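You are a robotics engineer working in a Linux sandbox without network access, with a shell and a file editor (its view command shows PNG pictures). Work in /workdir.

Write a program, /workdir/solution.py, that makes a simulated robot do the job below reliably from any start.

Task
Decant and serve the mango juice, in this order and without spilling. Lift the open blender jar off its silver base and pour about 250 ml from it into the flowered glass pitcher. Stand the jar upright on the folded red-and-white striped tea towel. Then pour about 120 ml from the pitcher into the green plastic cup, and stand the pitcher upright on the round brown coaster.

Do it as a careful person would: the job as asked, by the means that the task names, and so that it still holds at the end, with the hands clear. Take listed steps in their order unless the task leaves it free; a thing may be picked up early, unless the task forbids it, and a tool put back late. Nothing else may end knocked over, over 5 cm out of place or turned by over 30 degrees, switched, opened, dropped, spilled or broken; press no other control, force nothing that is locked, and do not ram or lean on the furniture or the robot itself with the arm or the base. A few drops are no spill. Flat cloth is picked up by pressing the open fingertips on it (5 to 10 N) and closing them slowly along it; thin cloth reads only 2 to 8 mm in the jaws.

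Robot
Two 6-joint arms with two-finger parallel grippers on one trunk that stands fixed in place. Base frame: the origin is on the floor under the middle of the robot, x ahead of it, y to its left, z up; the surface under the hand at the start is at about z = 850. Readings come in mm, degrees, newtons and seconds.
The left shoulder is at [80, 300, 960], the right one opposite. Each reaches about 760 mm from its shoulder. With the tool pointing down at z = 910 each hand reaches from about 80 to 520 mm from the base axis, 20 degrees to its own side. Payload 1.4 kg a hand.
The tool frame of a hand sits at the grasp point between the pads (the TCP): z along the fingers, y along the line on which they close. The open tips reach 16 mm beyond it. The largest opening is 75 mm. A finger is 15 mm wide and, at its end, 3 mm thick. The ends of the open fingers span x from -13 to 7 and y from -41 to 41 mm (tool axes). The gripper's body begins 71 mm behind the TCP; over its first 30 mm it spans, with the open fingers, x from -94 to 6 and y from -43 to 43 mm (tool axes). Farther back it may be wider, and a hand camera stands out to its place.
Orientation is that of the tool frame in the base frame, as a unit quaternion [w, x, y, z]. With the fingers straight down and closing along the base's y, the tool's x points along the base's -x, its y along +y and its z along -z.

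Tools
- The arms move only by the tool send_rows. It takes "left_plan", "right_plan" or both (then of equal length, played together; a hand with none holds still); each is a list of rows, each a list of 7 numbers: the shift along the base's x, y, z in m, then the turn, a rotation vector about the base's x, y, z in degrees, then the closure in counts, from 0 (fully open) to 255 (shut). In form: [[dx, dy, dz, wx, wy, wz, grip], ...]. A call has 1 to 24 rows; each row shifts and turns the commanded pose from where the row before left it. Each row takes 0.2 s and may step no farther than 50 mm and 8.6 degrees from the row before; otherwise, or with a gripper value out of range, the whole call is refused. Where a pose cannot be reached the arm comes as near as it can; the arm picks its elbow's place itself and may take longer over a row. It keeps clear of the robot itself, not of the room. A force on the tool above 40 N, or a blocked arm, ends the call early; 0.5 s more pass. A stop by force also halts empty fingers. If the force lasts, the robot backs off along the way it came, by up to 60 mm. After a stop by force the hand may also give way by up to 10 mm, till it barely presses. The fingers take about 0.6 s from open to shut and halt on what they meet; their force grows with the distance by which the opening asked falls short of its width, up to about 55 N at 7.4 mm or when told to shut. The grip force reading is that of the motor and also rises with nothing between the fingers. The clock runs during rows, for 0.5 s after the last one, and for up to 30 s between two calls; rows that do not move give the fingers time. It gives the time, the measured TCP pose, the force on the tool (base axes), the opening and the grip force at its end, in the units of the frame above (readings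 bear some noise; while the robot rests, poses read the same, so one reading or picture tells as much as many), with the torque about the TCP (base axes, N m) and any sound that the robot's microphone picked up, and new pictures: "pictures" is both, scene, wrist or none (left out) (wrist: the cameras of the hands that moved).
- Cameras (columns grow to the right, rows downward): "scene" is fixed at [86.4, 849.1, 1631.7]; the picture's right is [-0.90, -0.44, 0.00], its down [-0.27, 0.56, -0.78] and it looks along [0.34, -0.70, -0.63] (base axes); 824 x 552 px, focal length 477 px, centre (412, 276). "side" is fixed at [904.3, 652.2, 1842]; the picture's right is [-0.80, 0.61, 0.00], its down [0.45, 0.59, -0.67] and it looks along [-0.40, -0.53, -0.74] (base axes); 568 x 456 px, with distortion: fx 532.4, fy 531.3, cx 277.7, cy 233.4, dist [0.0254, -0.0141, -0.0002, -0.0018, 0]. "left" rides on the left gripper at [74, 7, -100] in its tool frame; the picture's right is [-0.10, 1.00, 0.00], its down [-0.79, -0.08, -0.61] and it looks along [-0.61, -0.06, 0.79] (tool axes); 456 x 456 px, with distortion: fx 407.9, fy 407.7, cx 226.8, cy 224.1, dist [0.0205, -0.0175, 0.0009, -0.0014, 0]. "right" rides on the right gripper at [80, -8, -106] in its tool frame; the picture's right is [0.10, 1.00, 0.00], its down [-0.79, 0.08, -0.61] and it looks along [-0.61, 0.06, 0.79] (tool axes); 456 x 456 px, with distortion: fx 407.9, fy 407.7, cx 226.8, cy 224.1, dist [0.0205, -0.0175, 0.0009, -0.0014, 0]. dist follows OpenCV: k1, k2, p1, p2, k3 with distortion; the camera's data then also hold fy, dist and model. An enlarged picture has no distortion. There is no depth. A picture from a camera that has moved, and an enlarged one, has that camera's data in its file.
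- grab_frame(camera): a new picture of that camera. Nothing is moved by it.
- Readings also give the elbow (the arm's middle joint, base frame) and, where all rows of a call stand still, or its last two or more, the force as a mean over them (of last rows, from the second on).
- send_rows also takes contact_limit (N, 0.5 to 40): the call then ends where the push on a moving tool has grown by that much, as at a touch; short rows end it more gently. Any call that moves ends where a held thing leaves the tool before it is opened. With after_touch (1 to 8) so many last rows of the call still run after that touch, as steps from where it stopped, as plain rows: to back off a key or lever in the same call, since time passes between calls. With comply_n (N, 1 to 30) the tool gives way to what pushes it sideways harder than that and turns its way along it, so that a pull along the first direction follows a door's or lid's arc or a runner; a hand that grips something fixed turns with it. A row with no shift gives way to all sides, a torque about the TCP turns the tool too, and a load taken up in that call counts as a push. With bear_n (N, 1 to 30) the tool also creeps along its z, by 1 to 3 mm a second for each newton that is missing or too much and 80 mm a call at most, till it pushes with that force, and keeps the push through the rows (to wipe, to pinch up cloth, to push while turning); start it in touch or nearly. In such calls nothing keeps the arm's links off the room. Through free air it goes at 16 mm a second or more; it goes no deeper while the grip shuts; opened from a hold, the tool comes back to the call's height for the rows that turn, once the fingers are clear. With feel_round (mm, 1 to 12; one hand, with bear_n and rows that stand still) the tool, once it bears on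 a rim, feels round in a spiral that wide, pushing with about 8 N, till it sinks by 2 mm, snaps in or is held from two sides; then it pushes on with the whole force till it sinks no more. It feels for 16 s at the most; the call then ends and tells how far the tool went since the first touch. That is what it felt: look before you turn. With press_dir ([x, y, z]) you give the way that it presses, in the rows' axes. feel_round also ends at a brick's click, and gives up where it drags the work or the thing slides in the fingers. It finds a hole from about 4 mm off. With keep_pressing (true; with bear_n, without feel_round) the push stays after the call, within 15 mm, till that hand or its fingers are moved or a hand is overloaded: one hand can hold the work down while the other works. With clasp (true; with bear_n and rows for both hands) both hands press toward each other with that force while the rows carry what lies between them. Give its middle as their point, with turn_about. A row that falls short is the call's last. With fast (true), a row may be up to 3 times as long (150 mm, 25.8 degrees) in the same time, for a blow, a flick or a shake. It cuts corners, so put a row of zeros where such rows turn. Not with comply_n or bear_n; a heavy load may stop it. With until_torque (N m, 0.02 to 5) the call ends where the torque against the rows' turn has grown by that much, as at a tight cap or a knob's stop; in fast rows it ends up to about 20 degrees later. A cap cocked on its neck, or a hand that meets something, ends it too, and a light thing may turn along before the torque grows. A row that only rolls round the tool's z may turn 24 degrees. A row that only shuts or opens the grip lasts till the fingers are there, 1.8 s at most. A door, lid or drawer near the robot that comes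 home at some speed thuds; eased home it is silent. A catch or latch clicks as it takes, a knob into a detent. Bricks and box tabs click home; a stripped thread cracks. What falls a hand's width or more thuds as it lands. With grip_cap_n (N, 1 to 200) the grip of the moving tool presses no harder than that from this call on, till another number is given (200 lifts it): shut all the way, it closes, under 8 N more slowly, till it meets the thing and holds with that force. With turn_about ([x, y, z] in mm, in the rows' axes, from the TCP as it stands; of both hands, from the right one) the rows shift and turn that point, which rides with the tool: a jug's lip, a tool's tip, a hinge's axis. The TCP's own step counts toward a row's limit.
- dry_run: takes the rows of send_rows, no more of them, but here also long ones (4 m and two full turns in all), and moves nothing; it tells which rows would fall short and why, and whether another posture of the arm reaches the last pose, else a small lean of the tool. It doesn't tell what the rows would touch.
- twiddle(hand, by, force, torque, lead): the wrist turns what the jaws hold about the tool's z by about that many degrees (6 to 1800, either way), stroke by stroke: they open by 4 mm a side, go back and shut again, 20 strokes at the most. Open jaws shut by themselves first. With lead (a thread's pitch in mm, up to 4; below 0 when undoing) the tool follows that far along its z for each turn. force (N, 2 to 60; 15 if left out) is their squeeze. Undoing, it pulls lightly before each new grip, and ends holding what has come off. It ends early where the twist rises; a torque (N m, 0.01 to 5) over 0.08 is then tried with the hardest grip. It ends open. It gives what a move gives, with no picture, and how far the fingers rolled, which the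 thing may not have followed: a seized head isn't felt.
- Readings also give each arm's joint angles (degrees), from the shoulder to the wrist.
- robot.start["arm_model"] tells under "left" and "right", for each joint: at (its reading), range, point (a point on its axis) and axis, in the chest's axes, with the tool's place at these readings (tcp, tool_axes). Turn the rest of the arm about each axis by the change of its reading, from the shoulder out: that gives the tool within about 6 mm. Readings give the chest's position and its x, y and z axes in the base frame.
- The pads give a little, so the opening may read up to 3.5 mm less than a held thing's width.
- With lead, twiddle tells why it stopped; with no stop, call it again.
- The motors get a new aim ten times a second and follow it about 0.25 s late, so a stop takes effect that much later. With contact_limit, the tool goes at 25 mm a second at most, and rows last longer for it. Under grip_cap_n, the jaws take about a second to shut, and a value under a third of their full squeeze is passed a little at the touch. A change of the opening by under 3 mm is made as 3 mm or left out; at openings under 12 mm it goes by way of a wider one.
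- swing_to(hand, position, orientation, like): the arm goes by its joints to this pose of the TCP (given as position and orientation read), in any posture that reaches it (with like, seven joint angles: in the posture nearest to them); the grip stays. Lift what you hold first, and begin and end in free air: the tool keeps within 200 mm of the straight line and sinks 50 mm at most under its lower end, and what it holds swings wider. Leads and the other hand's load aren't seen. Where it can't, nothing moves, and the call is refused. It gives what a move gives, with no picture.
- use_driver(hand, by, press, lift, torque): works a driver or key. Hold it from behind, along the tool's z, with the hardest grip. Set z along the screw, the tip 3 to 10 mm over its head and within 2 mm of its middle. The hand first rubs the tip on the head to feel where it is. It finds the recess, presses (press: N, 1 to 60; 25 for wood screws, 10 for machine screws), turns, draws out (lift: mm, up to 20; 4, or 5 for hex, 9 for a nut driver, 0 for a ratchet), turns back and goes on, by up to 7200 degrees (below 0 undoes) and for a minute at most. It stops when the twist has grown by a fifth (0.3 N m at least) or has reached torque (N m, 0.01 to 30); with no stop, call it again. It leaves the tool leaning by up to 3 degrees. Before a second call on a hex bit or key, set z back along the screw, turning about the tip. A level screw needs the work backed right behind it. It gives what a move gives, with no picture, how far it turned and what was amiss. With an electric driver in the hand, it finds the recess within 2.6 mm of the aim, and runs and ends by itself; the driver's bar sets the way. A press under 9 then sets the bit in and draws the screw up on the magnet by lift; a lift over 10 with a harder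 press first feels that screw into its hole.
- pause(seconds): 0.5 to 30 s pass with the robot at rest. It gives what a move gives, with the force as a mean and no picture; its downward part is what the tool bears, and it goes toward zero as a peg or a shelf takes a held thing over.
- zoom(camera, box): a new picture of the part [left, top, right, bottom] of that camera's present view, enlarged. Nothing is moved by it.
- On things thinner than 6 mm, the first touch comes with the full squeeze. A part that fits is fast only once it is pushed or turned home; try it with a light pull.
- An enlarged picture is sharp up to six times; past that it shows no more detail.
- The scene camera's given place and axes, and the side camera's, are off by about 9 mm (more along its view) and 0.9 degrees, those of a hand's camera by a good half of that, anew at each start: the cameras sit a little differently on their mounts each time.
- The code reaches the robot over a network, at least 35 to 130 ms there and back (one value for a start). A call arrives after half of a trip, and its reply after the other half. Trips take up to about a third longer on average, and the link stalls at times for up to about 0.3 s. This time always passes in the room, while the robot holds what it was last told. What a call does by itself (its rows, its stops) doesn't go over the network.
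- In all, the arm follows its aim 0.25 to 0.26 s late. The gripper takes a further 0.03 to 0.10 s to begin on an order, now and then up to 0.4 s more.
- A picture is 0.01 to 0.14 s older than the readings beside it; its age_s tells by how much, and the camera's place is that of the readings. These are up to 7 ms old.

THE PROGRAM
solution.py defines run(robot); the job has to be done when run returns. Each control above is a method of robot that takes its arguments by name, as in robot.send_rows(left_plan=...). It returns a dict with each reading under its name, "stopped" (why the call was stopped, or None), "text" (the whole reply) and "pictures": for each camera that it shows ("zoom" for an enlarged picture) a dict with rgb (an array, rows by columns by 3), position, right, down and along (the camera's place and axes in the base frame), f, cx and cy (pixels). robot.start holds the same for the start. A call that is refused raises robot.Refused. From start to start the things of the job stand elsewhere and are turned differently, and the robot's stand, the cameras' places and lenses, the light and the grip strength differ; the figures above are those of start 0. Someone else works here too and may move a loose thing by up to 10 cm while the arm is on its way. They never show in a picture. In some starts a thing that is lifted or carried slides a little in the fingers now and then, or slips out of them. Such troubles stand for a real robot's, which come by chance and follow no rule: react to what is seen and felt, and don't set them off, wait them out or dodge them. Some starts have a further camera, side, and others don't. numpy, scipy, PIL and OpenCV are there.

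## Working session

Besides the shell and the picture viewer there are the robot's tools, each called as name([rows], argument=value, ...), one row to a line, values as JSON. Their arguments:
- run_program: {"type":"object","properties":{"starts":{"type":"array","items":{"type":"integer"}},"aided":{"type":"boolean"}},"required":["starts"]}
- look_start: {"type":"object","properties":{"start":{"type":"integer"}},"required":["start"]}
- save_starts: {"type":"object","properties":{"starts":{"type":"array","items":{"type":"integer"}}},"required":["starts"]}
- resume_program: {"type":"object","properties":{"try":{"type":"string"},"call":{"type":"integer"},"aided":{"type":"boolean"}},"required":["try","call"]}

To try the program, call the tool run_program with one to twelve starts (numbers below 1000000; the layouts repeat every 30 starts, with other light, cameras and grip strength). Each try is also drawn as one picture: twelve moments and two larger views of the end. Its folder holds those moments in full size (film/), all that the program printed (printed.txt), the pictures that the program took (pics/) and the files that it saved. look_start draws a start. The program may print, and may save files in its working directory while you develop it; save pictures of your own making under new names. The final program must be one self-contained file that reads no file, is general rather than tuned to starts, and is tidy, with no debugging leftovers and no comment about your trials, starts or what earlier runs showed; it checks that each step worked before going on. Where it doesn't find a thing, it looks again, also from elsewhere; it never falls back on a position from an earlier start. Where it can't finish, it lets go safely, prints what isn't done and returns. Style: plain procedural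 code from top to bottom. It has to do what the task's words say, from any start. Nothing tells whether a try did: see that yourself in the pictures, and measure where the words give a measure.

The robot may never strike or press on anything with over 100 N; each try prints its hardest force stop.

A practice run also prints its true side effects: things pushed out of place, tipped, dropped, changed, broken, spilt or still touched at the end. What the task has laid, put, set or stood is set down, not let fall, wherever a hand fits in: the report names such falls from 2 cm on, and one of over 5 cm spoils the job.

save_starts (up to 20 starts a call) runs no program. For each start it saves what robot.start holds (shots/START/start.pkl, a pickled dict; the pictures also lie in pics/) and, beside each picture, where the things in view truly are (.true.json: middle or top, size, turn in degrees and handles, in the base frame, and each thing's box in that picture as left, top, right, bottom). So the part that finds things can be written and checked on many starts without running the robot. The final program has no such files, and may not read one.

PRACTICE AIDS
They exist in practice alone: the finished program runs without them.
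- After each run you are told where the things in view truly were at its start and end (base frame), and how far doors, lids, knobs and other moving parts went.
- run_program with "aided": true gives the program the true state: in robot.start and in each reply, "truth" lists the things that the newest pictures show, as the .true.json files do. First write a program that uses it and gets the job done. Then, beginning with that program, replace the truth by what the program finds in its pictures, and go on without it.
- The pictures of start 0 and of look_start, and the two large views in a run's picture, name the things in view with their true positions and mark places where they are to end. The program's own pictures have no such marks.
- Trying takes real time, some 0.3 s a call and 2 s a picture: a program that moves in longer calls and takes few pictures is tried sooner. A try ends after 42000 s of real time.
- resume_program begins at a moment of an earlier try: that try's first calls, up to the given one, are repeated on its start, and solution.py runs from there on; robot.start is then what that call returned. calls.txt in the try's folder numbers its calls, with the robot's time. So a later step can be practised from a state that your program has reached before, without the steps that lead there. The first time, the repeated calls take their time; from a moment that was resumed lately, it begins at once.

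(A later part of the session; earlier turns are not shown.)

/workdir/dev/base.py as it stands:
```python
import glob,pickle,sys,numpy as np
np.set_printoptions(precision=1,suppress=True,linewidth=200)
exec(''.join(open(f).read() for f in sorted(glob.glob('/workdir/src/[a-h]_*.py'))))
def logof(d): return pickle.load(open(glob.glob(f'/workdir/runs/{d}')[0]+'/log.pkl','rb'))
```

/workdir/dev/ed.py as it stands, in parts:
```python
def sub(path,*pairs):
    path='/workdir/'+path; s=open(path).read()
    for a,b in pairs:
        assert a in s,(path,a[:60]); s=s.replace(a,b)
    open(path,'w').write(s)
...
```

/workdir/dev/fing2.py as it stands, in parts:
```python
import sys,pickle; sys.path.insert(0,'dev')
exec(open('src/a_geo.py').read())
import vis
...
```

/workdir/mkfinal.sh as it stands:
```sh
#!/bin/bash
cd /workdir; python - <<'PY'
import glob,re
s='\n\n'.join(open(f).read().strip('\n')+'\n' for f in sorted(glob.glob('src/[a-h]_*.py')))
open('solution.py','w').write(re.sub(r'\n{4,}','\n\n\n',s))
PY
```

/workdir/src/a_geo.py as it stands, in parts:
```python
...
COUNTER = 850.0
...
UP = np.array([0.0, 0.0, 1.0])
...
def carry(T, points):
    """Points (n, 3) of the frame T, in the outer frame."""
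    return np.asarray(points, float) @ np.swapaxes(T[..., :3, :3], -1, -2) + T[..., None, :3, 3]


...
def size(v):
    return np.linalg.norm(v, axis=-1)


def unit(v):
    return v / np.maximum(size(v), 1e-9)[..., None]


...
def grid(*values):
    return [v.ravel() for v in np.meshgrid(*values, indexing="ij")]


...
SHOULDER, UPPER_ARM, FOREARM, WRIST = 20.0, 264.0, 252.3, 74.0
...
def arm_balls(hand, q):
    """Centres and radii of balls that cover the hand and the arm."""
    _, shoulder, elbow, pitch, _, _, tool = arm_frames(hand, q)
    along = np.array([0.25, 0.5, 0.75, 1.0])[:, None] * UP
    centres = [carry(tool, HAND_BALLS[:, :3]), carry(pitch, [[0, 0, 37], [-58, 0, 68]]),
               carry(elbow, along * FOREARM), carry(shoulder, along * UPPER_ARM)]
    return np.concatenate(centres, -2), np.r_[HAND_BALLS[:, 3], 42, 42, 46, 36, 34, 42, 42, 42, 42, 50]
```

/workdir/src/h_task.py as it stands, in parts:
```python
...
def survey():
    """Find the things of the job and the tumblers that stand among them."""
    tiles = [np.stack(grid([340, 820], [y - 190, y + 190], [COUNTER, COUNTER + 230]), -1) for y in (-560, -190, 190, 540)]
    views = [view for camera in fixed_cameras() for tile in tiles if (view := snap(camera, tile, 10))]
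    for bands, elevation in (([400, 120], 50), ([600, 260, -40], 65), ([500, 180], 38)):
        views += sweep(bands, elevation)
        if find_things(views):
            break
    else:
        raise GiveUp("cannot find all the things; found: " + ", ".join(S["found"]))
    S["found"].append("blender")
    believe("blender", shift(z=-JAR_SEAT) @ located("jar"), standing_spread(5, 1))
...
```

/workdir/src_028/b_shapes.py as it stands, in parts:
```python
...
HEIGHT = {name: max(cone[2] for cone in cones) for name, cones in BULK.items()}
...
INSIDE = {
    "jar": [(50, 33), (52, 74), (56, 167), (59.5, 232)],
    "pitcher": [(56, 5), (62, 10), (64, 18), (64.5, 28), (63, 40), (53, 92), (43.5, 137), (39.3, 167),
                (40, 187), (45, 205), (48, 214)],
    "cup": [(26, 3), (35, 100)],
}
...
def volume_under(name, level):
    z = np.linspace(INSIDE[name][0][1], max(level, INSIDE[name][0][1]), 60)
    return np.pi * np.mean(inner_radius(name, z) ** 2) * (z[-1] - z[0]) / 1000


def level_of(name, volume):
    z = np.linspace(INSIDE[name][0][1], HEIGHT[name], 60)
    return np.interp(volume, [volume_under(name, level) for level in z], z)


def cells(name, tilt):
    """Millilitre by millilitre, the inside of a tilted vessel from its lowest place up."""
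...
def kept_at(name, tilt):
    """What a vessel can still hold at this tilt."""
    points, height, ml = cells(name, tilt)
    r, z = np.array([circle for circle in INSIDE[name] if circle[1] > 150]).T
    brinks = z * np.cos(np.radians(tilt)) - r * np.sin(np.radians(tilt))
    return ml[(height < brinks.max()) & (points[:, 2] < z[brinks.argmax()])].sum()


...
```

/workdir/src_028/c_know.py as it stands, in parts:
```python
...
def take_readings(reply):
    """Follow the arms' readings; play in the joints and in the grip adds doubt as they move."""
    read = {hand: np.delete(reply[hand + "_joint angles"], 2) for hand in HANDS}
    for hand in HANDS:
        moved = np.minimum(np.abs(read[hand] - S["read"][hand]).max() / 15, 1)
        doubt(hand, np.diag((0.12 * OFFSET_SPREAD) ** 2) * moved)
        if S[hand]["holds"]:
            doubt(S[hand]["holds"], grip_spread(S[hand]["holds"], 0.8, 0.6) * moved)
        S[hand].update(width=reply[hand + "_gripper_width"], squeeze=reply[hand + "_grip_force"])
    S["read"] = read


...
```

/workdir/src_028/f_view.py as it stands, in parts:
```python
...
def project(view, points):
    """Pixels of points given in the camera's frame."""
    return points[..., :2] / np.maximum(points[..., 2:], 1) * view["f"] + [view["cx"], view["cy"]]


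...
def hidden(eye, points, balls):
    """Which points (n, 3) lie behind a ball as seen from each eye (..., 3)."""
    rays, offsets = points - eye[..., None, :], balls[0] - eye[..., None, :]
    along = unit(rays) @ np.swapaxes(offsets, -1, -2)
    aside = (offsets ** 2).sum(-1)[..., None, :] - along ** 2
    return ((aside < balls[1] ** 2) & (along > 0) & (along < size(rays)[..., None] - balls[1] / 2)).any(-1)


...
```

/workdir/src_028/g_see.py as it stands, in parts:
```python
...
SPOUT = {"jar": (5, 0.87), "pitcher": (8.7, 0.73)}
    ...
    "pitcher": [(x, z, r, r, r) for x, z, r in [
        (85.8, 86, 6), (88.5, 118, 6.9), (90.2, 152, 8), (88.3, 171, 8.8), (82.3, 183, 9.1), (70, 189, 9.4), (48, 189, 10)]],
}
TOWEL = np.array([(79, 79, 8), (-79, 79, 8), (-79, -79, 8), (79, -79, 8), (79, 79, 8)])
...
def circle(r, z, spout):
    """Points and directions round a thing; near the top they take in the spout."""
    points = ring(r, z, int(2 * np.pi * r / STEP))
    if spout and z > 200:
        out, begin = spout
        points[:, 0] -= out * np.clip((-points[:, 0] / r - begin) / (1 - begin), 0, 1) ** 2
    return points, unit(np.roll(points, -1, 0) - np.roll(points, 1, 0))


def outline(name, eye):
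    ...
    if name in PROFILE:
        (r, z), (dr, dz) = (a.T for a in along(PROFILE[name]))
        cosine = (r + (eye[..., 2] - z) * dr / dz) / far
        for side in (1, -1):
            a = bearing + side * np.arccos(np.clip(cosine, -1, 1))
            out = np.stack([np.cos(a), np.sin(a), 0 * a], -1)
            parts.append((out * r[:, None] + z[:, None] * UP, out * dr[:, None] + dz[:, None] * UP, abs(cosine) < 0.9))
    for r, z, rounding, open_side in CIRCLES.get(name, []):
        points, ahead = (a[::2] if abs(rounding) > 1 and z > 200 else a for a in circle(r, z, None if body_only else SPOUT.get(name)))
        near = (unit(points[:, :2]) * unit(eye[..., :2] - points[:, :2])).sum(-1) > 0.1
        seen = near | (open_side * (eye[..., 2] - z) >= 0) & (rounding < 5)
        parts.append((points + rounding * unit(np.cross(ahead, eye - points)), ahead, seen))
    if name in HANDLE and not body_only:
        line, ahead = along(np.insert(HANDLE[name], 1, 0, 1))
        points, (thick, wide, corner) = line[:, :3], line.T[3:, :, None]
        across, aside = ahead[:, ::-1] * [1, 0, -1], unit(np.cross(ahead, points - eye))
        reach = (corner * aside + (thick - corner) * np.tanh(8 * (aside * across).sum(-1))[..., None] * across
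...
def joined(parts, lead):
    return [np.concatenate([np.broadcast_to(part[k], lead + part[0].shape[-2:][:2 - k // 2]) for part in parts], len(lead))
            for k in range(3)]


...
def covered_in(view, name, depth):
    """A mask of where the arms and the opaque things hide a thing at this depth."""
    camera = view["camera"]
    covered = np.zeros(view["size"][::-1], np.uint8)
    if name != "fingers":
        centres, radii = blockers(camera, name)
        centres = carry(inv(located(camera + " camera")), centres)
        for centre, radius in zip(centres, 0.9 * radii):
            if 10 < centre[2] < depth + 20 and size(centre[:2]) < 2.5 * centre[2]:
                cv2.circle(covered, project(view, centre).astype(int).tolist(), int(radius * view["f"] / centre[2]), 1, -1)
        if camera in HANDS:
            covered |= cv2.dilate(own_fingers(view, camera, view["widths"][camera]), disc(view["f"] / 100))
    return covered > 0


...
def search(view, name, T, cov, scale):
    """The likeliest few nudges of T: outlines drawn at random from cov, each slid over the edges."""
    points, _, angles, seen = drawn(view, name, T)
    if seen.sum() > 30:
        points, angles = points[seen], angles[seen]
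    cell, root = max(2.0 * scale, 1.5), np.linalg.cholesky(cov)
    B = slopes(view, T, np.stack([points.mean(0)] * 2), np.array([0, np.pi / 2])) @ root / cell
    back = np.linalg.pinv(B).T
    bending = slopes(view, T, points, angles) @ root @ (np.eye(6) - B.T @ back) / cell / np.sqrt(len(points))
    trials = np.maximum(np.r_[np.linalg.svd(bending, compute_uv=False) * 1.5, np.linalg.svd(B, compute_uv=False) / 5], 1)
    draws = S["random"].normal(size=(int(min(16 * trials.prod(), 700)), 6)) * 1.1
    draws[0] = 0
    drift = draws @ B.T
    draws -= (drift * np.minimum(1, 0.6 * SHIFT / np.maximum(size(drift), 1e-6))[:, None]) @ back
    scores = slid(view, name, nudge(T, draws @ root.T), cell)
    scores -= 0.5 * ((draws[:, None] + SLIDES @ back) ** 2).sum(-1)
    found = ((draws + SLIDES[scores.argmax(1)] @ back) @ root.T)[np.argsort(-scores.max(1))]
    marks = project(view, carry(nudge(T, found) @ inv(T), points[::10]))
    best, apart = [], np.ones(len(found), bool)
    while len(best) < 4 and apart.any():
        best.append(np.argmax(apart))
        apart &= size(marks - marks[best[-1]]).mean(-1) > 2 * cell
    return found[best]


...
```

```bash
cd /workdir && cp -r src src_036 && cat > /tmp/tidy.py <<'EOF'
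import sys; sys.path.insert(0,'dev')
from ed import sub, cut
sub('src/b_shapes.py',
 ('''def level_of(name, volume):
    z = np.linspace(INSIDE[name][0][1], HEIGHT[name], 60)
    return np.interp(volume, [volume_under(name, level) for level in z], z)


''',''),
 ('np.array([circle for circle in INSIDE[name] if circle[1] > 150]).T','np.array([row for row in INSIDE[name] if row[1] > 150]).T'))
sub('src/a_geo.py',
 ('    along = np.array([0.25, 0.5, 0.75, 1.0])[:, None] * UP','    shares = np.array([0.25, 0.5, 0.75, 1.0])[:, None] * UP'),
 ('carry(elbow, along * FOREARM), carry(shoulder, along * UPPER_ARM)','carry(elbow, shares * FOREARM), carry(shoulder, shares * UPPER_ARM)'))
sub('src/c_know.py',
 ('        moved = np.minimum(np.abs(read','        motion = np.minimum(np.abs(read'),
 ('** 2) * moved)','** 2) * motion)'),
 ('0.8, 0.6) * moved)','0.8, 0.6) * motion)'))
sub('src/f_view.py',
 ('''    along = unit(rays) @ np.swapaxes(offsets, -1, -2)
    aside = (offsets ** 2).sum(-1)[..., None, :] - along ** 2
    return ((aside < balls[1] ** 2) & (along > 0) & (along < size(rays)[..., None] - balls[1] / 2)).any(-1)''',
 '''    ahead = unit(rays) @ np.swapaxes(offsets, -1, -2)
    aside = (offsets ** 2).sum(-1)[..., None, :] - ahead ** 2
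    return ((aside < balls[1] ** 2) & (ahead > 0) & (ahead < size(rays)[..., None] - balls[1] / 2)).any(-1)'''))
sub('src/g_see.py',
 ('''        (85.8, 86, 6), (88.5, 118, 6.9), (90.2, 152, 8), (88.3, 171, 8.8), (82.3, 183, 9.1), (70, 189, 9.4), (48, 189, 10)]],''',
  '''        (85.8, 86, 6), (88.5, 118, 6.9), (90.2, 152, 8), (88.3, 171, 8.8), (82.3, 183, 9.1), (70, 189, 9.4),
        (48, 189, 10)]],'''),
 ('''        out, begin = spout
        points[:, 0] -= out * np.clip((-points[:, 0] / r - begin) / (1 - begin), 0, 1) ** 2''',
  '''        out, root = spout
        points[:, 0] -= out * np.clip((-points[:, 0] / r - root) / (1 - root), 0, 1) ** 2'''),
 ('''        points, ahead = (a[::2] if abs(rounding) > 1 and z > 200 else a for a in circle(r, z, None if body_only else SPOUT.get(name)))''',
  '''        every = 2 if abs(rounding) > 1 and z > 200 else 1
        points, ahead = (a[::every] for a in circle(r, z, None if body_only else SPOUT.get(name)))'''),
 ('''    return [np.concatenate([np.broadcast_to(part[k], lead + part[0].shape[-2:][:2 - k // 2]) for part in parts], len(lead))
            for k in range(3)]''',
  '''    """Parts of an outline as one, with the leading axes of the eyes."""
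    return [np.concatenate([np.broadcast_to(part[k], lead + part[0].shape[-2:][:axes]) for part in parts], len(lead))
            for k, axes in enumerate((2, 2, 1))]'''),
 ('''                cv2.circle(covered, project(view, centre).astype(int).tolist(), int(radius * view["f"] / centre[2]), 1, -1)''',
  '''                pixel = project(view, centre).astype(int).tolist()
                cv2.circle(covered, pixel, int(radius * view["f"] / centre[2]), 1, -1)'''),
 ('''    trials = np.maximum(np.r_[np.linalg.svd(bending, compute_uv=False) * 1.5, np.linalg.svd(B, compute_uv=False) / 5], 1)''',
  '''    bends, drifts = (np.linalg.svd(M, compute_uv=False) for M in (bending, B))
    trials = np.maximum(np.r_[bends * 1.5, drifts / 5], 1)'''))
sub('src/h_task.py',
 ('''    tiles = [np.stack(grid([340, 820], [y - 190, y + 190], [COUNTER, COUNTER + 230]), -1) for y in (-560, -190, 190, 540)]''',
  '''    tiles = [np.stack(grid([340, 820], [y - 190, y + 190], [COUNTER, COUNTER + 230]), -1)
             for y in (-560, -190, 190, 540)]'''))
EOF
python /tmp/tidy.py && ./mkfinal.sh && awk 'length>120{print FNR": "length}' solution.py; python -m pyflakes solution.py 2>&1 | head; grep -n "level_of" -r dev | head; diff -r src src_036 | grep -c '^[<>]'; export OMP_NUM_THREADS=1; time python dev/fake.py 3 16 | tail; cat mk2.sh; head -c 300 solution.py
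```

```text
python3.13: No module named pyflakes
dev/src_013/b_shapes.py:61:def level_of(name, volume):
47
The pitcher got about 259 ml, and the jar stands on the towel.
The cup got about 114 ml, and the pitcher stands on the coaster.
3  | r v0.98 el22 d514 | r v0.96 el25 d460 | r v0.98 el61 d465 LO sc33 ri3 si38 | r v1.00 el25 d405  shift 0 [294 t309] cpu 10 real 10 pics 174 
The pitcher got about 259 ml, and the jar stands on the towel.
The cup got about 114 ml, and the pitcher stands on the coaster.
16  | r v0.98 el22 d561 | r v1.00 el25 d503 | l v1.00 el61 d410 LO sc14 le3 si20 | l v1.00 el26 d369  shift 1 [353 t340] cpu 10 real 10 pics 208 
#!/bin/bash
# mk2.sh [extra dev files]: development build with logging
cd /workdir; cat src/[a-h]_*.py "$@" dev/dbg.py > solution.py
"""Decant juice from the blender jar into the pitcher, then serve a cup of it.

Lengths are in mm, angles in degrees, forces in N and volumes in ml.  Poses are 4 x 4
matrices; most functions take whole arrays of them.  A thing's frame has its origin under
the middle of its foot, z along its axis and
real	0m11.662s
user	0m19.848s
sys	0m0.862s
```

run_program(starts=[46,47,48,49])

```text
start 46: the program ran to its end; ended at 548 s after 386 calls; force stops 0; side effects: none; picture: runs/036_start46/film.png
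truly, at the start (base frame, mm): blender jar middle [777.0, 270.0, 1116.0], turned 123.0 degrees; flowered glass pitcher middle [561.0, 213.0, 958.0], turned -82.0 degrees; folded tea towel middle [449.0, 468.0, 858.0], turned 140.0 degrees; plastic cup middle [481.0, -9.0, 900.0], turned -177.0 degrees; coaster middle [400.0, 196.0, 853.0], turned 175.0 degrees; drinking glass middle [640.0, -320.0, 912.0], turned -50.0 degrees; drinking glass middle [625.0, -200.0, 912.0], turned -70.0 degrees; drinking glass middle [650.0, -450.0, 912.0], turned -30.0 degrees; drinking glass middle [635.0, -80.0, 912.0], turned -90.0 degrees; blender speed dial middle [695.0, 250.0, 936.0], turned to 0.0 degrees (shut 0.0, open 120.0); right counter cupboard door middle [364.0, -293.0, 485.0], turned to 0.0 degrees (shut 0.0, open 108.0); left counter cupboard door middle [364.0, 193.0, 485.0], turned to 0.0 degrees (shut 0.0, open 108.0)
truly, at the end (base frame, mm): blender jar middle [442.0, 489.0, 983.0], turned 119.0 degrees; flowered glass pitcher middle [404.0, 185.0, 964.0], turned -81.0 degrees; folded tea towel middle [450.0, 468.0, 858.0], turned 140.0 degrees; plastic cup middle [481.0, -9.0, 900.0], turned -177.0 degrees; coaster middle [400.0, 196.0, 853.0], turned 175.0 degrees; blender rotor middle [453.0, 468.0, 907.0], turned to -1.3 degrees (shut 0.0, open 360.0)
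truly, parts that move: blender speed dial turns from 0 (shut) to 120 (open) degrees: 0 at the start, 0 to 0 on the way, 0 at the end; right counter cupboard door turns from 0 (shut) to 108 (open) degrees: 0 at the start, 0 to 0 on the way, 0 at the end; left counter cupboard door turns from 0 (shut) to 108 (open) degrees: 0 at the start, 0 to 0 on the way, 0 at the end; pulse button slides from 0 (shut) to 3 (open) mm: -0 at the start, -0 to -0 on the way, -0 at the end; blender rotor turns from 0 (shut) to 360 (open) degrees: -1.3 at the start, -1.3 to -1.3 on the way, -1.3 at the end; safety pin slides from 0 (shut) to 5 (open) mm: -0 at the start, -0 to -0 on the way, -0 at the end; drive coupling turns from 0 (shut) to 360 (open) degrees: 0 at the start, 0 to 0 on the way, 0 at the end; top counter drawer slides from 0 (shut) to 475 (open) mm: 0 at the start, 0 to 0 on the way, 0 at the end
The pitcher got about 260 ml, and the jar stands on the towel.
The cup got about 127 ml, and the pitcher stands on the coaster.

start 47: the program ran to its end; ended at 548 s after 364 calls; force stops 0; side effects: none; picture: runs/036_start47/film.png
truly, at the start (base frame, mm): blender jar middle [777.0, 170.0, 1116.0], turned 123.0 degrees; flowered glass pitcher middle [681.0, -36.0, 958.0], turned -8.0 degrees; folded tea towel middle [459.0, 419.0, 858.0], turned -110.0 degrees; plastic cup middle [503.0, -139.0, 900.0], turned 142.0 degrees; coaster middle [420.0, 171.0, 853.0], turned 44.0 degrees; drinking glass middle [625.0, -300.0, 912.0], turned -70.0 degrees; drinking glass middle [635.0, -180.0, 912.0], turned -90.0 degrees; drinking glass middle [640.0, -420.0, 912.0], turned -50.0 degrees; blender speed dial middle [695.0, 150.0, 936.0],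 turned to 0.0 degrees (shut 0.0, open 120.0); mango middle [718.0, 398.0, 883.0], turned -28.0 degrees; mango middle [750.0, 477.0, 884.0], turned -20.0 degrees; right counter cupboard door middle [364.0, -393.0, 485.0], turned to 0.0 degrees (shut 0.0, open 108.0); blender base middle [790.0, 150.0, 931.0], turned -90.0 degrees; green tray middle [781.0, 464.0, 864.0], turned -115.0 degrees; spoon middle [390.0, 750.0, 859.0], turned -90.0 degrees
truly, at the end (base frame, mm): blender jar middle [456.0, 444.0, 983.0], turned 105.0 degrees; flowered glass pitcher middle [428.0, 184.0, 964.0], turned 60.0 degrees; folded tea towel middle [462.0, 420.0, 858.0], turned -110.0 degrees; plastic cup middle [503.0, -139.0, 900.0], turned 142.0 degrees; coaster middle [420.0, 171.0, 853.0], turned 44.0 degrees; blender rotor middle [462.0, 420.0, 907.0], turned to -1.3 degrees (shut 0.0, open 360.0)
truly, parts that move: blender speed dial turns from 0 (shut) to 120 (open) degrees: 0 at the start, 0 to 0 on the way, 0 at the end; right counter cupboard door turns from 0 (shut) to 108 (open) degrees: 0 at the start, 0 to 0 on the way, 0 at the end; pulse button slides from 0 (shut) to 3 (open) mm: -0 at the start, -0 to -0 on the way, -0 at the end; blender rotor turns from 0 (shut) to 360 (open) degrees: -1.3 at the start, -1.3 to -1.3 on the way, -1.3 at the end; drive coupling turns from 0 (shut) to 360 (open) degrees: 0 at the start, 0 to 0 on the way, 0 at the end; safety pin slides from 0 (shut) to 5 (open) mm: -0 at the start, -0 to -0 on the way, -0 at the end
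The pitcher got about 249 ml, and the jar stands on the towel.
The cup got about 179 ml, and the pitcher stands on the coaster.

start 48: the program ran to its end; ended at 664 s after 480 calls; force stops 0; side effects: none; picture: runs/036_start48/film.png
truly, at the start (base frame, mm): blender jar middle [777.0, 120.0, 1116.0], turned 123.0 degrees; flowered glass pitcher middle [589.0, 16.0, 958.0], turned -95.0 degrees; folded tea towel middle [479.0, 293.0, 858.0], turned -158.0 degrees; plastic cup middle [436.0, -104.0, 900.0], turned 144.0 degrees; coaster middle [394.0, 33.0, 853.0], turned -14.0 degrees; drinking glass middle [625.0, -350.0, 912.0], turned -70.0 degrees; drinking glass middle [635.0, -230.0, 912.0], turned -90.0 degrees; drinking glass middle [640.0, -470.0, 912.0], turned -50.0 degrees; spoon middle [390.0, 700.0, 859.0], turned -90.0 degrees; top counter drawer middle [563.0, 590.0, 735.0], slid to 0.0 (shut 0.0, open 475.0); mango middle [718.0, 348.0, 883.0], turned -28.0 degrees; blender speed dial middle [695.0, 100.0, 936.0], turned to 0.0 degrees (shut 0.0, open 120.0)
truly, at the end (base frame, mm): blender jar middle [487.0, 315.0, 983.0], turned 74.0 degrees; flowered glass pitcher middle [408.0, 36.0, 964.0], turned 7.0 degrees; folded tea towel middle [480.0, 292.0, 858.0], turned -158.0 degrees; plastic cup middle [436.0, -104.0, 900.0], turned 144.0 degrees; coaster middle [394.0, 33.0, 853.0], turned -14.0 degrees; blender rotor middle [480.0, 292.0, 907.0], turned to -1.3 degrees (shut 0.0, open 360.0); spoon middle [390.0, 700.0, 859.0], turned -90.0 degrees
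truly, parts that move: top counter drawer slides from 0 (shut) to 475 (open) mm: 0 at the start, 0 to 0 on the way, 0 at the end; blender speed dial turns from 0 (shut) to 120 (open) degrees: 0 at the start, 0 to 0 on the way, 0 at the end; pulse button slides from 0 (shut) to 3 (open) mm: -0 at the start, -0 to -0 on the way, -0 at the end; drive coupling turns from 0 (shut) to 360 (open) degrees: -0 at the start, -0 to -0 on the way, -0 at the end; safety pin slides from 0 (shut) to 5 (open) mm: -0 at the start, -0 to -0 on the way, -0 at the end; blender rotor turns from 0 (shut) to 360 (open) degrees: -1.3 at the start, -1.3 to -1.3 on the way, -1.3 at the end
The pitcher got about 252 ml, and the jar stands on the towel.
The cup got about 124 ml, and the pitcher stands on the coaster.

start 49: the program ran to its end; ended at 500 s after 361 calls; force stops 0; side effects: none; picture: runs/036_start49/film.png
truly, at the start (base frame, mm): blender jar middle [777.0, 220.0, 1116.0], turned 123.0 degrees; flowered glass pitcher middle [555.0, 178.0, 958.0], turned 19.0 degrees; folded tea towel middle [473.0, 483.0, 858.0], turned 160.0 degrees; plastic cup middle [429.0, 16.0, 900.0], turned 91.0 degrees; coaster middle [376.0, 210.0, 853.0], turned -90.0 degrees; drinking glass middle [625.0, -250.0, 912.0], turned -70.0 degrees; drinking glass middle [640.0, -370.0, 912.0], turned -50.0 degrees; drinking glass middle [635.0, -130.0, 912.0], turned -90.0 degrees; blender speed dial middle [695.0, 200.0, 936.0], turned to 0.0 degrees (shut 0.0, open 120.0); mango middle [718.0, 448.0, 883.0], turned -28.0 degrees; right counter cupboard door middle [364.0, -343.0, 485.0], turned to 0.0 degrees (shut 0.0, open 108.0); blender base middle [790.0,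 200.0, 931.0], turned -90.0 degrees; mango middle [750.0, 527.0, 884.0], turned -20.0 degrees; green tray middle [781.0, 514.0, 864.0], turned -115.0 degrees
truly, at the end (base frame, mm): blender jar middle [465.0, 507.0, 983.0], turned 120.0 degrees; flowered glass pitcher middle [386.0, 221.0, 964.0], turned 48.0 degrees; folded tea towel middle [476.0, 484.0, 858.0], turned 160.0 degrees; plastic cup middle [429.0, 16.0, 900.0], turned 91.0 degrees; coaster middle [376.0, 210.0, 853.0], turned -90.0 degrees; blender rotor middle [477.0, 486.0, 907.0], turned to -1.3 degrees (shut 0.0, open 360.0)
truly, parts that move: blender speed dial turns from 0 (shut) to 120 (open) degrees: 0 at the start, 0 to 0 on the way, 0 at the end; right counter cupboard door turns from 0 (shut) to 108 (open) degrees: 0 at the start, 0 to 0 on the way, 0 at the end; pulse button slides from 0 (shut) to 3 (open) mm: -0 at the start, -0 to -0 on the way, -0 at the end; blender rotor turns from 0 (shut) to 360 (open) degrees: -1.3 at the start, -1.3 to -1.3 on the way, -1.3 at the end; drive coupling turns from 0 (shut) to 360 (open) degrees: -0 at the start, -0 to -0 on the way, -0 at the end; safety pin slides from 0 (shut) to 5 (open) mm: -0 at the start, -0 to -0 on the way, -0 at the end
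The pitcher got about 236 ml, and the jar stands on the towel.
The cup got about 148 ml, and the pitcher stands on the coaster.
```

```bash
cd /workdir && ls runs | tail -8 && ls runs/036_start47 runs/036_start47/film && ls runs/036_start47/pics | wc -l && tail -90 runs/036_start47/calls.txt | cut -c1-220
```

```text
032_start45
033_start45
034_start45
035_start45
036_start46
036_start47
036_start48
036_start49
runs/036_start47:
calls.txt
film
film.png
pics
printed.txt
solution.py

runs/036_start47/film:
00_0s.png
01_24s.png
02_43s.png
03_99s.png
04_134s.png
05_169s.png
06_201s.png
07_257s.png
08_304s.png
09_380s.png
10_445s.png
11_548s.png
392
275 416.6 s send_rows
276 417.7 s send_rows
277 418.7 s send_rows
278 418.8 s zoom
279 420.2 s send_rows
280 422.1 s send_rows
281 422.2 s zoom
282 425.5 s send_rows
283 426.9 s send_rows
284 428.4 s send_rows
285 429.9 s send_rows
286 431.7 s send_rows
287 431.9 s zoom
288 432.0 s zoom
289 432.2 s zoom
290 436.6 s send_rows
291 436.8 s zoom
292 436.9 s zoom
293 437.1 s zoom
294 441.0 s send_rows
295 445.2 s send_rows
296 448.6 s send_rows
297 448.8 s zoom
298 449.1 s zoom
299 449.3 s zoom
300 449.5 s zoom
301 456.1 s send_rows
302 457.6 s send_rows
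303 457.8 s zoom
304 457.9 s zoom
305 458.1 s zoom
306 458.3 s zoom
307 463.1 s send_rows
308 463.3 s zoom
309 463.5 s zoom
310 463.6 s zoom
311 463.8 s zoom
312 468.7 s send_rows
313 472.4 s send_rows
314 474.2 s pause
315 477.7 s send_rows
316 479.9 s pause
317 480.0 s zoom
318 480.2 s zoom
319 480.4 s zoom
320 480.5 s zoom
321 482.2 s zoom
322 482.4 s zoom
323 486.3 s send_rows
324 490.0 s send_rows
325 490.1 s zoom
326 490.3 s zoom
327 490.5 s zoom
328 490.7 s zoom
329 495.1 s send_rows
330 498.6 s send_rows
331 502.2 s send_rows
332 502.4 s zoom
333 502.6 s zoom
334 502.7 s zoom
335 506.2 s send_rows
336 510.4 s send_rows
337 510.6 s zoom
338 510.7 s zoom
339 510.8 s zoom
340 511.0 s zoom
341 514.8 s send_rows
342 515.8 s send_rows
343 516.9 s send_rows
344 517.1 s zoom
345 517.2 s zoom
346 517.4 s zoom
347 517.5 s zoom
348 520.7 s send_rows
349 520.9 s zoom
350 521.0 s zoom
351 521.2 s zoom
352 521.4 s zoom
353 525.7 s send_rows
354 527.1 s send_rows
355 528.6 s send_rows
356 530.1 s send_rows
357 531.7 s send_rows
358 536.4 s send_rows
359 536.5 s zoom
360 536.7 s zoom
361 536.9 s zoom
362 537.0 s zoom
363 542.8 s send_rows
364 548.0 s send_rows
```

View /workdir/runs/036_start47/film.png

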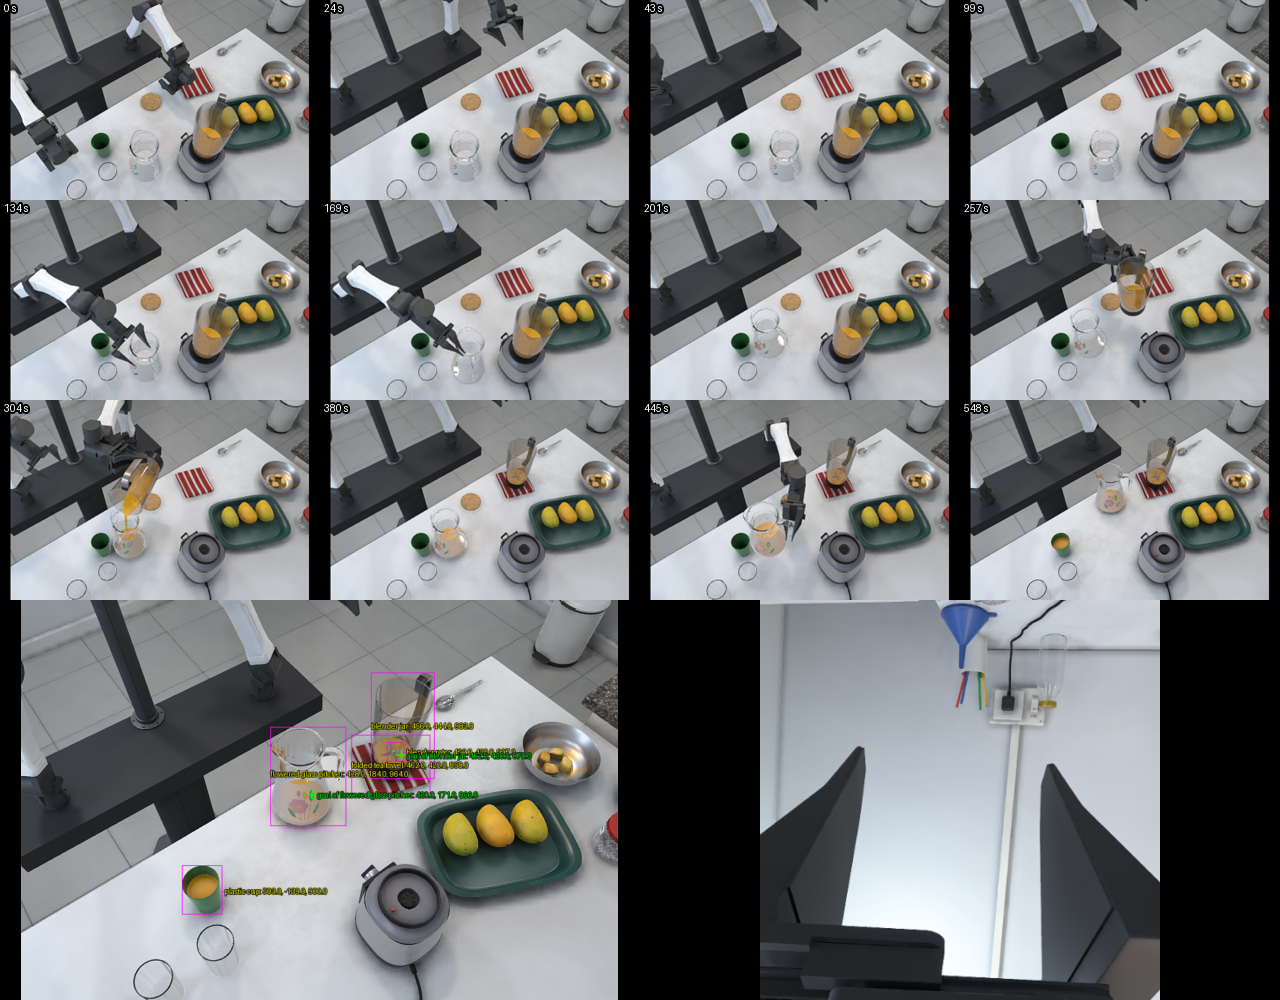

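```bash
cd /workdir && ls runs/036_start47/pics | tail -130 | tr '\n' ' '; echo; cat mont.py; cat dev/dbg.py; cat dev/rp.py; cat dev/pulses.py
```

```text
276_zoom.json 276_zoom.png 277_zoom.json 277_zoom.png 278_zoom.json 278_zoom.png 279_zoom.json 279_zoom.png 280_zoom.json 280_zoom.png 281_zoom.json 281_zoom.png 283_zoom.json 283_zoom.png 284_zoom.json 284_zoom.png 285_zoom.json 285_zoom.png 287_zoom.json 287_zoom.png 288_zoom.json 288_zoom.png 295_zoom.json 295_zoom.png 296_zoom.json 296_zoom.png 297_zoom.json 297_zoom.png 302_zoom.json 302_zoom.png 307_zoom.json 307_zoom.png 311_zoom.json 311_zoom.png 315_zoom.json 315_zoom.png 321_zoom.json 321_zoom.png 322_zoom.json 322_zoom.png 323_zoom.json 323_zoom.png 325_zoom.json 325_zoom.png 326_zoom.json 326_zoom.png 327_zoom.json 327_zoom.png 332_zoom.json 332_zoom.png 333_zoom.json 333_zoom.png 334_zoom.json 334_zoom.png 335_zoom.json 335_zoom.png 338_zoom.json 338_zoom.png 339_zoom.json 339_zoom.png 340_zoom.json 340_zoom.png 341_zoom.json 341_zoom.png 343_zoom.json 343_zoom.png 344_zoom.json 344_zoom.png 345_zoom.json 345_zoom.png 346_zoom.json 346_zoom.png 353_zoom.json 353_zoom.png 354_zoom.json 354_zoom.png 355_zoom.json 355_zoom.png 356_zoom.json 356_zoom.png 357_zoom.json 357_zoom.png 358_zoom.json 358_zoom.png 361_zoom.json 361_zoom.png 362_zoom.json 362_zoom.png 363_zoom.json 363_zoom.png 364_zoom.json 364_zoom.png 369_zoom.json 369_zoom.png 370_zoom.json 370_zoom.png 371_zoom.json 371_zoom.png 374_zoom.json 374_zoom.png 375_zoom.json 375_zoom.png 376_zoom.json 376_zoom.png 377_zoom.json 377_zoom.png 381_zoom.json 381_zoom.png 382_zoom.json 382_zoom.png 383_zoom.json 383_zoom.png 384_zoom.json 384_zoom.png 386_zoom.json 386_zoom.png 387_zoom.json 387_zoom.png 388_zoom.json 388_zoom.png 390_zoom.json 390_zoom.png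 397_zoom.json 397_zoom.png 398_zoom.json 398_zoom.png 399_zoom.json 399_zoom.png 400_zoom.json 400_zoom.png 
import sys,cv2,numpy as np
def mont(files,out,cols=3,w=640):
    ims=[]
    for f in files:
        im=cv2.imread(f) if isinstance(f,str) else f
        if im is None: continue
        im=cv2.resize(im,(w,int(im.shape[0]*w/im.shape[1])),interpolation=cv2.INTER_AREA if im.shape[1]>w else cv2.INTER_CUBIC)
        if isinstance(f,str): cv2.putText(im,f[-30:],(4,14),0,0.45,(0,0,255),1)
        ims.append(im)
    h=max(i.shape[0] for i in ims)
    rows=(len(ims)+cols-1)//cols
    M=np.zeros((rows*h,cols*w,3),np.uint8)
    for k,i in enumerate(ims):
        M[k//cols*h:k//cols*h+i.shape[0],k%cols*w:k%cols*w+w]=i
    cv2.imwrite(out,M)
if __name__=='__main__':
    mont(sys.argv[4:],sys.argv[1],int(sys.argv[2]),int(sys.argv[3]))


# ======== development wrapper
import pickle, copy, time, io, traceback, builtins
from scipy.optimize import least_squares
NAMES={'jar':'blender jar','pitcher':'flowered glass pitcher','cup':'plastic cup','coaster':'coaster','towel':'folded tea towel'}
OBJ={'jar':([24,0,116],[104.8,0,150]),'pitcher':([16.5,0,108],[90.5,0,140])}
D={'truth':{},'fresh':{},'log':[],'out':io.StringIO(),'calls':0,'pics':0,'t':0,'depth':0}
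def dprint(*a): builtins.print(f"[{D['calls']} t{D['t']:.0f}]"+' '*D['depth'],*a,file=D['out'])
def pose_of_truth(name,t):
    if name not in OBJ: return upright([*t['centre'][:2],850],t['yaw'])
    c,hd=[np.array(x,float) for x in OBJ[name]]; d=np.array(t['handles'][0])-t['centre']
    if t['tilt']==0:
        T=upright([0,0,0],t['yaw']); T[:3,3]=t['centre']-T[:3,:3]@c; T[2,3]=t['foot_top_z'][0]; return T
    best=None
    for ti in (t['tilt'],-t['tilt']):
      for dy in((0,) if abs(ti)<60 else (0,90,180,270)):
        R0=turn('z',t['yaw']+dy)@turn('y',-ti)
        def f(v):
            R=nudge(R0,np.r_[0,0,0,v])[:3,:3]
            return np.r_[R@(hd-c)-d,(np.degrees(np.arccos(R[2,2]))-t['tilt'])*1.5,100*(R[:2,0]-np.hypot(*R[:2,0])*turn('z',t['yaw'])[:2,0])]
        s=least_squares(f,np.zeros(3)+.5)
        if best is None or s.cost<best[0]: best=(s.cost,nudge(R0,np.r_[0,0,0,s.x]))
    T=best[1]; T[:3,3]=t['centre']-T[:3,:3]@c
    return T
def snapshot(): return copy.deepcopy({k:v for k,v in S.items() if k not in('robot','lens','random')})
class Spy:
    def __init__(s,robot): s.r=robot; s.start=robot.start; s.Refused=robot.Refused
    def __getattr__(s,m):
        def call(**kw):
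            t1=time.time(); r=getattr(s.r,m)(**kw); t1=time.time()-t1; D['calls']+=1; D['t']=r.get('time_s',D['t'])
            e={'call':D['calls'],'real':t1,'m':m,'t':D['t'],'stack':[f.name for f in traceback.extract_stack()[:-1] if f.name in globals()],'reply':{k:v for k,v in r.items() if k not in('text','pictures','arm_model')}}
            if m=='zoom':
                D['pics']+=1; p=dict(r['pictures']['zoom']); p['png']=cv2.imencode('.png',p.pop('rgb'))[1]; e.update(view=p,camera=kw['camera'],S=snapshot())
            else:
                e['arms']={h:{k:S[h][k] for k in('aim','command','load','trim','holds')} for h in HANDS}; e['kw']=kw
                e['held']={h:S['pose'][S[h]['holds']] for h in HANDS if S[h]['holds']}; e['off']={h:S['pose'][h] for h in HANDS}
                for h in e['held']:
                    if r[h+'_grip_force']<30 or abs(r[h+'_gripper_width']-S[h]['width'])>0.5: dprint('GRIP',h,r[h+'_gripper_width'],r[h+'_grip_force'])
                if r.get('stopped'): dprint('STOP',r['text'][:300])
                elif 'ound' in r.get('text',''): dprint('SOUND',[l for l in r['text'].splitlines() if 'ound' in l])
            D['log'].append(e); return r
        return call
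def fmt(r):
    if isinstance(r,(float,np.floating)): return f'{r:.1f}'
    if isinstance(r,(str,int,bool,np.bool_)): return str(r)
    return ''
def traced(f):
    def g(*a,**k):
        dprint('>',f.__name__,*filter(None,map(fmt,a))); D['depth']+=1
        try: r=f(*a,**k)
        except Exception as x: dprint('<!',f.__name__,repr(x)[:200]); raise
        finally: D['depth']-=1
        if isinstance(r,(bool,np.bool_)) and not r: dprint('<',f.__name__,r)
        return r
    return g
for _n in 'unsettle seek_level raise_clear check_hold find_in_jaws reach_grasp grip_and_lift let_go shift_pitcher inspect pick_up pour stand survey approach regain put_aside find_again pour_once watch_pour'.split():
    if _n in globals(): globals()[_n]=traced(globals()[_n])
def wrap(f):
    old=globals()[f.__name__[2:]]; globals()[f.__name__[2:]]=lambda *a,**k: f(old,*a,**k)
@wrap
def w_take_fit(f,fit):
    r=f(fit); D.setdefault('sc',[]).append(f"{fit['score']:.0f}"); return r
@wrap
def w_recognised(f,name,views):
    a=located(name); D['sc']=[]; r=f(name,views); d=between(a,located(name)); h=S['parent'][name]
    dprint('  see',name,'held' if h else '',' '.join(v['camera'][:2]+s for v,s in zip(views,D['sc'])),'' if r else 'UNSEEN',f"d{size(d[:3]):.0f}/{size(d[3:]):.1f}",'BIG' if size(d[:3])>12 or size(d[3:])>5 and name in HANDLE else '',f"tilt {tilt_of(located(name)):.1f} w{S[h]['width']} slid {Rotation.from_matrix((S['pose'][name]@S[h]['grasp'])[:3,:3]).as_euler('YZX',degrees=True).round().astype(int).tolist()}" if h else ''); return r
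@wrap
def w_candidates(f,name,*a):
    r=f(name,*a); dprint('  cand',name,[(round(s),*p[:2].round().astype(int).tolist()) for s,p in r[:6]]); return r
@wrap
def w_find_handle(f,name,*a):
    r=f(name,*a); dprint('  handle',name,r,round(yaw_of(located(name))),place(located(name)).round()); return r
@wrap
def w_level_in(f,v,name):
    r=f(v,name); ray=unit(place(located(v['camera']+' camera')-located(name))); dprint('  level',name,v['camera'],f"L{r[0]:.1f} c{r[1]:.2f} lo{r[2]:.0f} el{np.degrees(np.arcsin(ray[2])):.0f} V{volume_under(name,r[0]):.0f}"); return r
@wrap
def w_take_level(f,name,into,*a):
    p=S['juice'][into]; r=f(name,into,*a); dprint(f"  POURED {into} model {p:.0f} -> {S['juice'][into]:.0f} late {S['late']:.1f} sd {S['doubt']**.5:.0f} left {S['juice'][name]:.0f}"); return r
@wrap
def w_move_to_look(f,*a):
    r=f(*a)
    if not r: dprint('  NO VIEWPOINT',a[0])
    return r
@wrap
def w_run(f,robot):
    t0=time.process_time(); t1=time.time()
    try: f(Spy(robot))
    except Exception: dprint(traceback.format_exc()); raise
    finally:
        dprint('cpu',round(time.process_time()-t0),'real',round(time.time()-t1),'pics',D['pics'],{k:round(v) for k,v in S['juice'].items()})
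        if not D.get('replay'):
            pickle.dump({'log':D['log'],'start':{k:v for k,v in robot.start.items()},'lens':{c:{k:v for k,v in l.items() if k!='rgb'} for c,l in S['lens'].items()}},open('log.pkl','wb')); open('out.txt','w').write(D['out'].getvalue())
"replay a logged run with the run's own solution.py (or the current source), watching the filter"
import sys,pickle,glob,numpy as np,cv2
np.set_printoptions(precision=1,suppress=True,linewidth=220)
RUN=glob.glob(f'/workdir/runs/{sys.argv[1]}')[0]; UNTIL=int(sys.argv[2])
if 'own' in sys.argv: exec(open(RUN+'/solution.py').read())
else: exec(''.join(open(f).read() for f in sorted(glob.glob('/workdir/src/[a-h]_*.py')))+open('/workdir/dev/dbg.py').read())
D['replay']=True; LOG=pickle.load(open(RUN+'/log.pkl','rb'))
class End(BaseException): pass
class Replay:
    class Refused(Exception): pass
    def __init__(s): s.start=LOG['start']; s.k=0; s.truth={t['name']:t for t in s.start.get('truth',[])}
    def __getattr__(s,m):
        def call(**kw):
            if s.k>=min(UNTIL,len(LOG['log'])): raise End
            e=LOG['log'][s.k]; s.k+=1
            if e['m']!=m: dprint('OUT OF STEP',m,e['m']); raise End
            s.truth.update({t['name']:t for t in e['reply'].get('truth') or []})
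            r=dict(e['reply'],text='')
            if m=='zoom': r['pictures']={'zoom':dict({k:v for k,v in e['view'].items() if k!='png'},rgb=cv2.imdecode(e['view']['png'],1))}; r['pictures']['zoom']['call']=e['call']
            return r
        return call
R=Replay()
def errs():
    return ' '.join(f"{n[:3]}{between(pose_of_truth(n,R.truth[NAMES[n]]),located(n))[:3].round().astype(int).tolist()}" for n in NAMES if n in S['found'] and NAMES[n] in R.truth and not S['parent'][n])
@wrap
def w_fit_to(f,view,name,shape,more=0.):
    r=f(view,name,shape,more); r.update(who=(view['camera'],view.get('call'),shape),view=view,name=name); return r
@wrap
def w_take_fit(f,fit):
    if fit['score']>=SEEN and 'd' in fit:
        cov=fit['H']@S['cov']@fit['H'].T+MODEL_ERROR; m=fit['d']@inv(cov)@fit['d']
    r=f(fit)
    if r and 'v' in sys.argv: dprint('     fit',*fit['who'],f"s{fit['score']:.0f} sh{fit['share']:.2f} n{fit['points']} m{m:.1f}",fit['d'],errs())
    return r
if __name__=='__main__':
    try: run(R)
    except End: pass
    print(D['out'].getvalue())
exec(open('/workdir/dev/base.py').read())
import re
NAMES={'jar':'blender jar','pitcher':'flowered glass pitcher'}
for run in sys.argv[1:]:
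    L=logof(run)['log']; out=open(glob.glob(f'/workdir/runs/{run}')[0]+'/out.txt').read()
    print(run,re.findall(r'\[\d\d t\d+\] +level jar (\w+) L([\d.]+) c([\d.]+)',out))
    prev=None
    for k,e in enumerate(L):
        if e['m']=='pause' and 'pour_once' in e['stack'] and L[k+1]['m']=='send_rows':
            h=[h for h in HANDS if e['arms'][h]['holds']][0]; name=e['arms'][h]['holds']
            def tl(e): return tilt_of(tool_at(h,e['arms'][h]['aim'])@e['held'][h]),tilt_of(tool_at(h,np.delete(e['reply'][h+'_joint angles'],2)+e['off'][h])@e['held'][h]),[t['tilt'] for t in e['reply'].get('truth',[]) if t['name']==NAMES[name]]
            lv=re.findall(r'\[(\d+) t\d+\] +level (\w+) (\w+) L([\d.]+) c([\d.]+)',out); c=min(int(l[0]) for l in lv if int(l[0])>e['call'])
            a,b,d=tl(L[k-2]),tl(L[k-1]),tl(e)
            print(f"  {e['call']} {name} pre {a[0]:.1f}->{a[1]:.1f} {a[2]} top {b[0]:.1f}->{b[1]:.1f} {b[2]} after {d[1]:.1f} {d[2]} t {L[k-1]['t']-L[k-2]['t']:.1f} real {[round(L[k+j]['real']) for j in (-2,-1,0,1,2)]}",[(l[2][:2],float(l[3])) for l in lv if int(l[0])==c and float(l[4])>.3])
```

```bash
cd /workdir && P=runs/036_start47/pics && python mont.py v/m.jpg 4 480 $P/343_zoom.png $P/344_zoom.png $P/345_zoom.png $P/346_zoom.png $P/353_zoom.png $P/354_zoom.png $P/355_zoom.png $P/356_zoom.png $P/357_zoom.png $P/358_zoom.png $P/361_zoom.png $P/362_zoom.png; cat $P/343_zoom.json | head -c 900; echo; cat dev/resume.py; cat dev/base.py; cat dev/exp_head.py | head -40
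```

```text
{"position": [614.3, 80.8, 1151.0], "right": [0.1263, 0.2157, 0.9683], "down": [-0.9918, 0.0099, 0.1273], "along": [0.018, -0.9764, 0.2153], "f": 409.4, "cx": 226.1, "cy": 224.4, "age_s": 0.05}
# resume.py RUN CALL EXPFILE : solution.py = src + dbg + restored state + experiment
import sys,glob,pickle,base64,zlib
run,call,exp=sys.argv[1],int(sys.argv[2]),sys.argv[3]
L=pickle.load(open(glob.glob(f'/workdir/runs/{run}')[0]+'/log.pkl','rb'))
e=[e for e in L['log'] if e['call']==call][0]; assert e['m']=='zoom',e['m']
import numpy as np
def plain(x):
    if isinstance(x,np.ndarray): return ('__nd__',x.tolist())
    if isinstance(x,np.generic): return x.item()
    if isinstance(x,dict): return {k:plain(v) for k,v in x.items()}
    if isinstance(x,(list,tuple)): return type(x)(plain(v) for v in x)
    return x
blob=base64.b64encode(zlib.compress(pickle.dumps(plain((e['S'],L['lens']))))).decode()
src=''.join(open(f).read() for f in sorted(glob.glob('/workdir/src/[a-h]_*.py')))
state=f'''
import base64,zlib,pickle
np.set_printoptions(precision=1,suppress=True,linewidth=200)
def unplain(x):
    if isinstance(x,tuple) and len(x)==2 and isinstance(x[0],str) and x[0]=='__nd__': return np.array(x[1])
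    if isinstance(x,dict): return {{k:unplain(v) for k,v in x.items()}}
    if isinstance(x,(list,tuple)): return type(x)(unplain(v) for v in x)
    return x
def run(robot):
    st,lens=unplain(pickle.loads(zlib.decompress(base64.b64decode("{blob}"))))
    S.clear(); S.update(st,lens=lens,robot=robot,random=np.random.default_rng(1)); D['calls']={call}
    experiment()
'''
open('/workdir/solution.py','w').write(src+state+open('/workdir/'+exp).read()+open('/workdir/dev/dbg.py').read())
import glob,pickle,sys,numpy as np
np.set_printoptions(precision=1,suppress=True,linewidth=200)
exec(''.join(open(f).read() for f in sorted(glob.glob('/workdir/src/[a-h]_*.py'))))
def logof(d): return pickle.load(open(glob.glob(f'/workdir/runs/{d}')[0]+'/log.pkl','rb'))
"""Decant juice from the blender jar into the pitcher, then serve a cup of it.

Lengths are in mm, angles in degrees, forces in N and volumes in ml.  Poses are 4 x 4
matrices; most functions take whole arrays of them.  A thing's frame has its origin under
the middle of its foot, z along its axis and x toward its handle.
"""
import cv2
import numpy as np
from scipy.spatial import cKDTree
from scipy.spatial.transform import Rotation

JAR_POUR = 250.0
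CUP_POUR = 120.0
COUNTER = 850.0
HANDS = {"left": 1.0, "right": -1.0}
OTHER = {"left": "right", "right": "left"}
UP = np.array([0.0, 0.0, 1.0])

S = {}      # what the program knows and has commanded; filled by run()


class GiveUp(Exception):
    """A step cannot be done safely."""


class Stopped(GiveUp):
    """An arm has met something."""


class Slipped(GiveUp):
    """A vessel has left the jaws."""


# ---------------------------------------------------------------- poses

def shift(x=0.0, y=0.0, z=0.0):
    xyz = np.stack(np.broadcast_arrays(x, y, z), -1)
    T = np.tile(np.eye(4), xyz.shape[:-1] + (1, 1))
    T[..., :3, 3] = xyz
    return T
```

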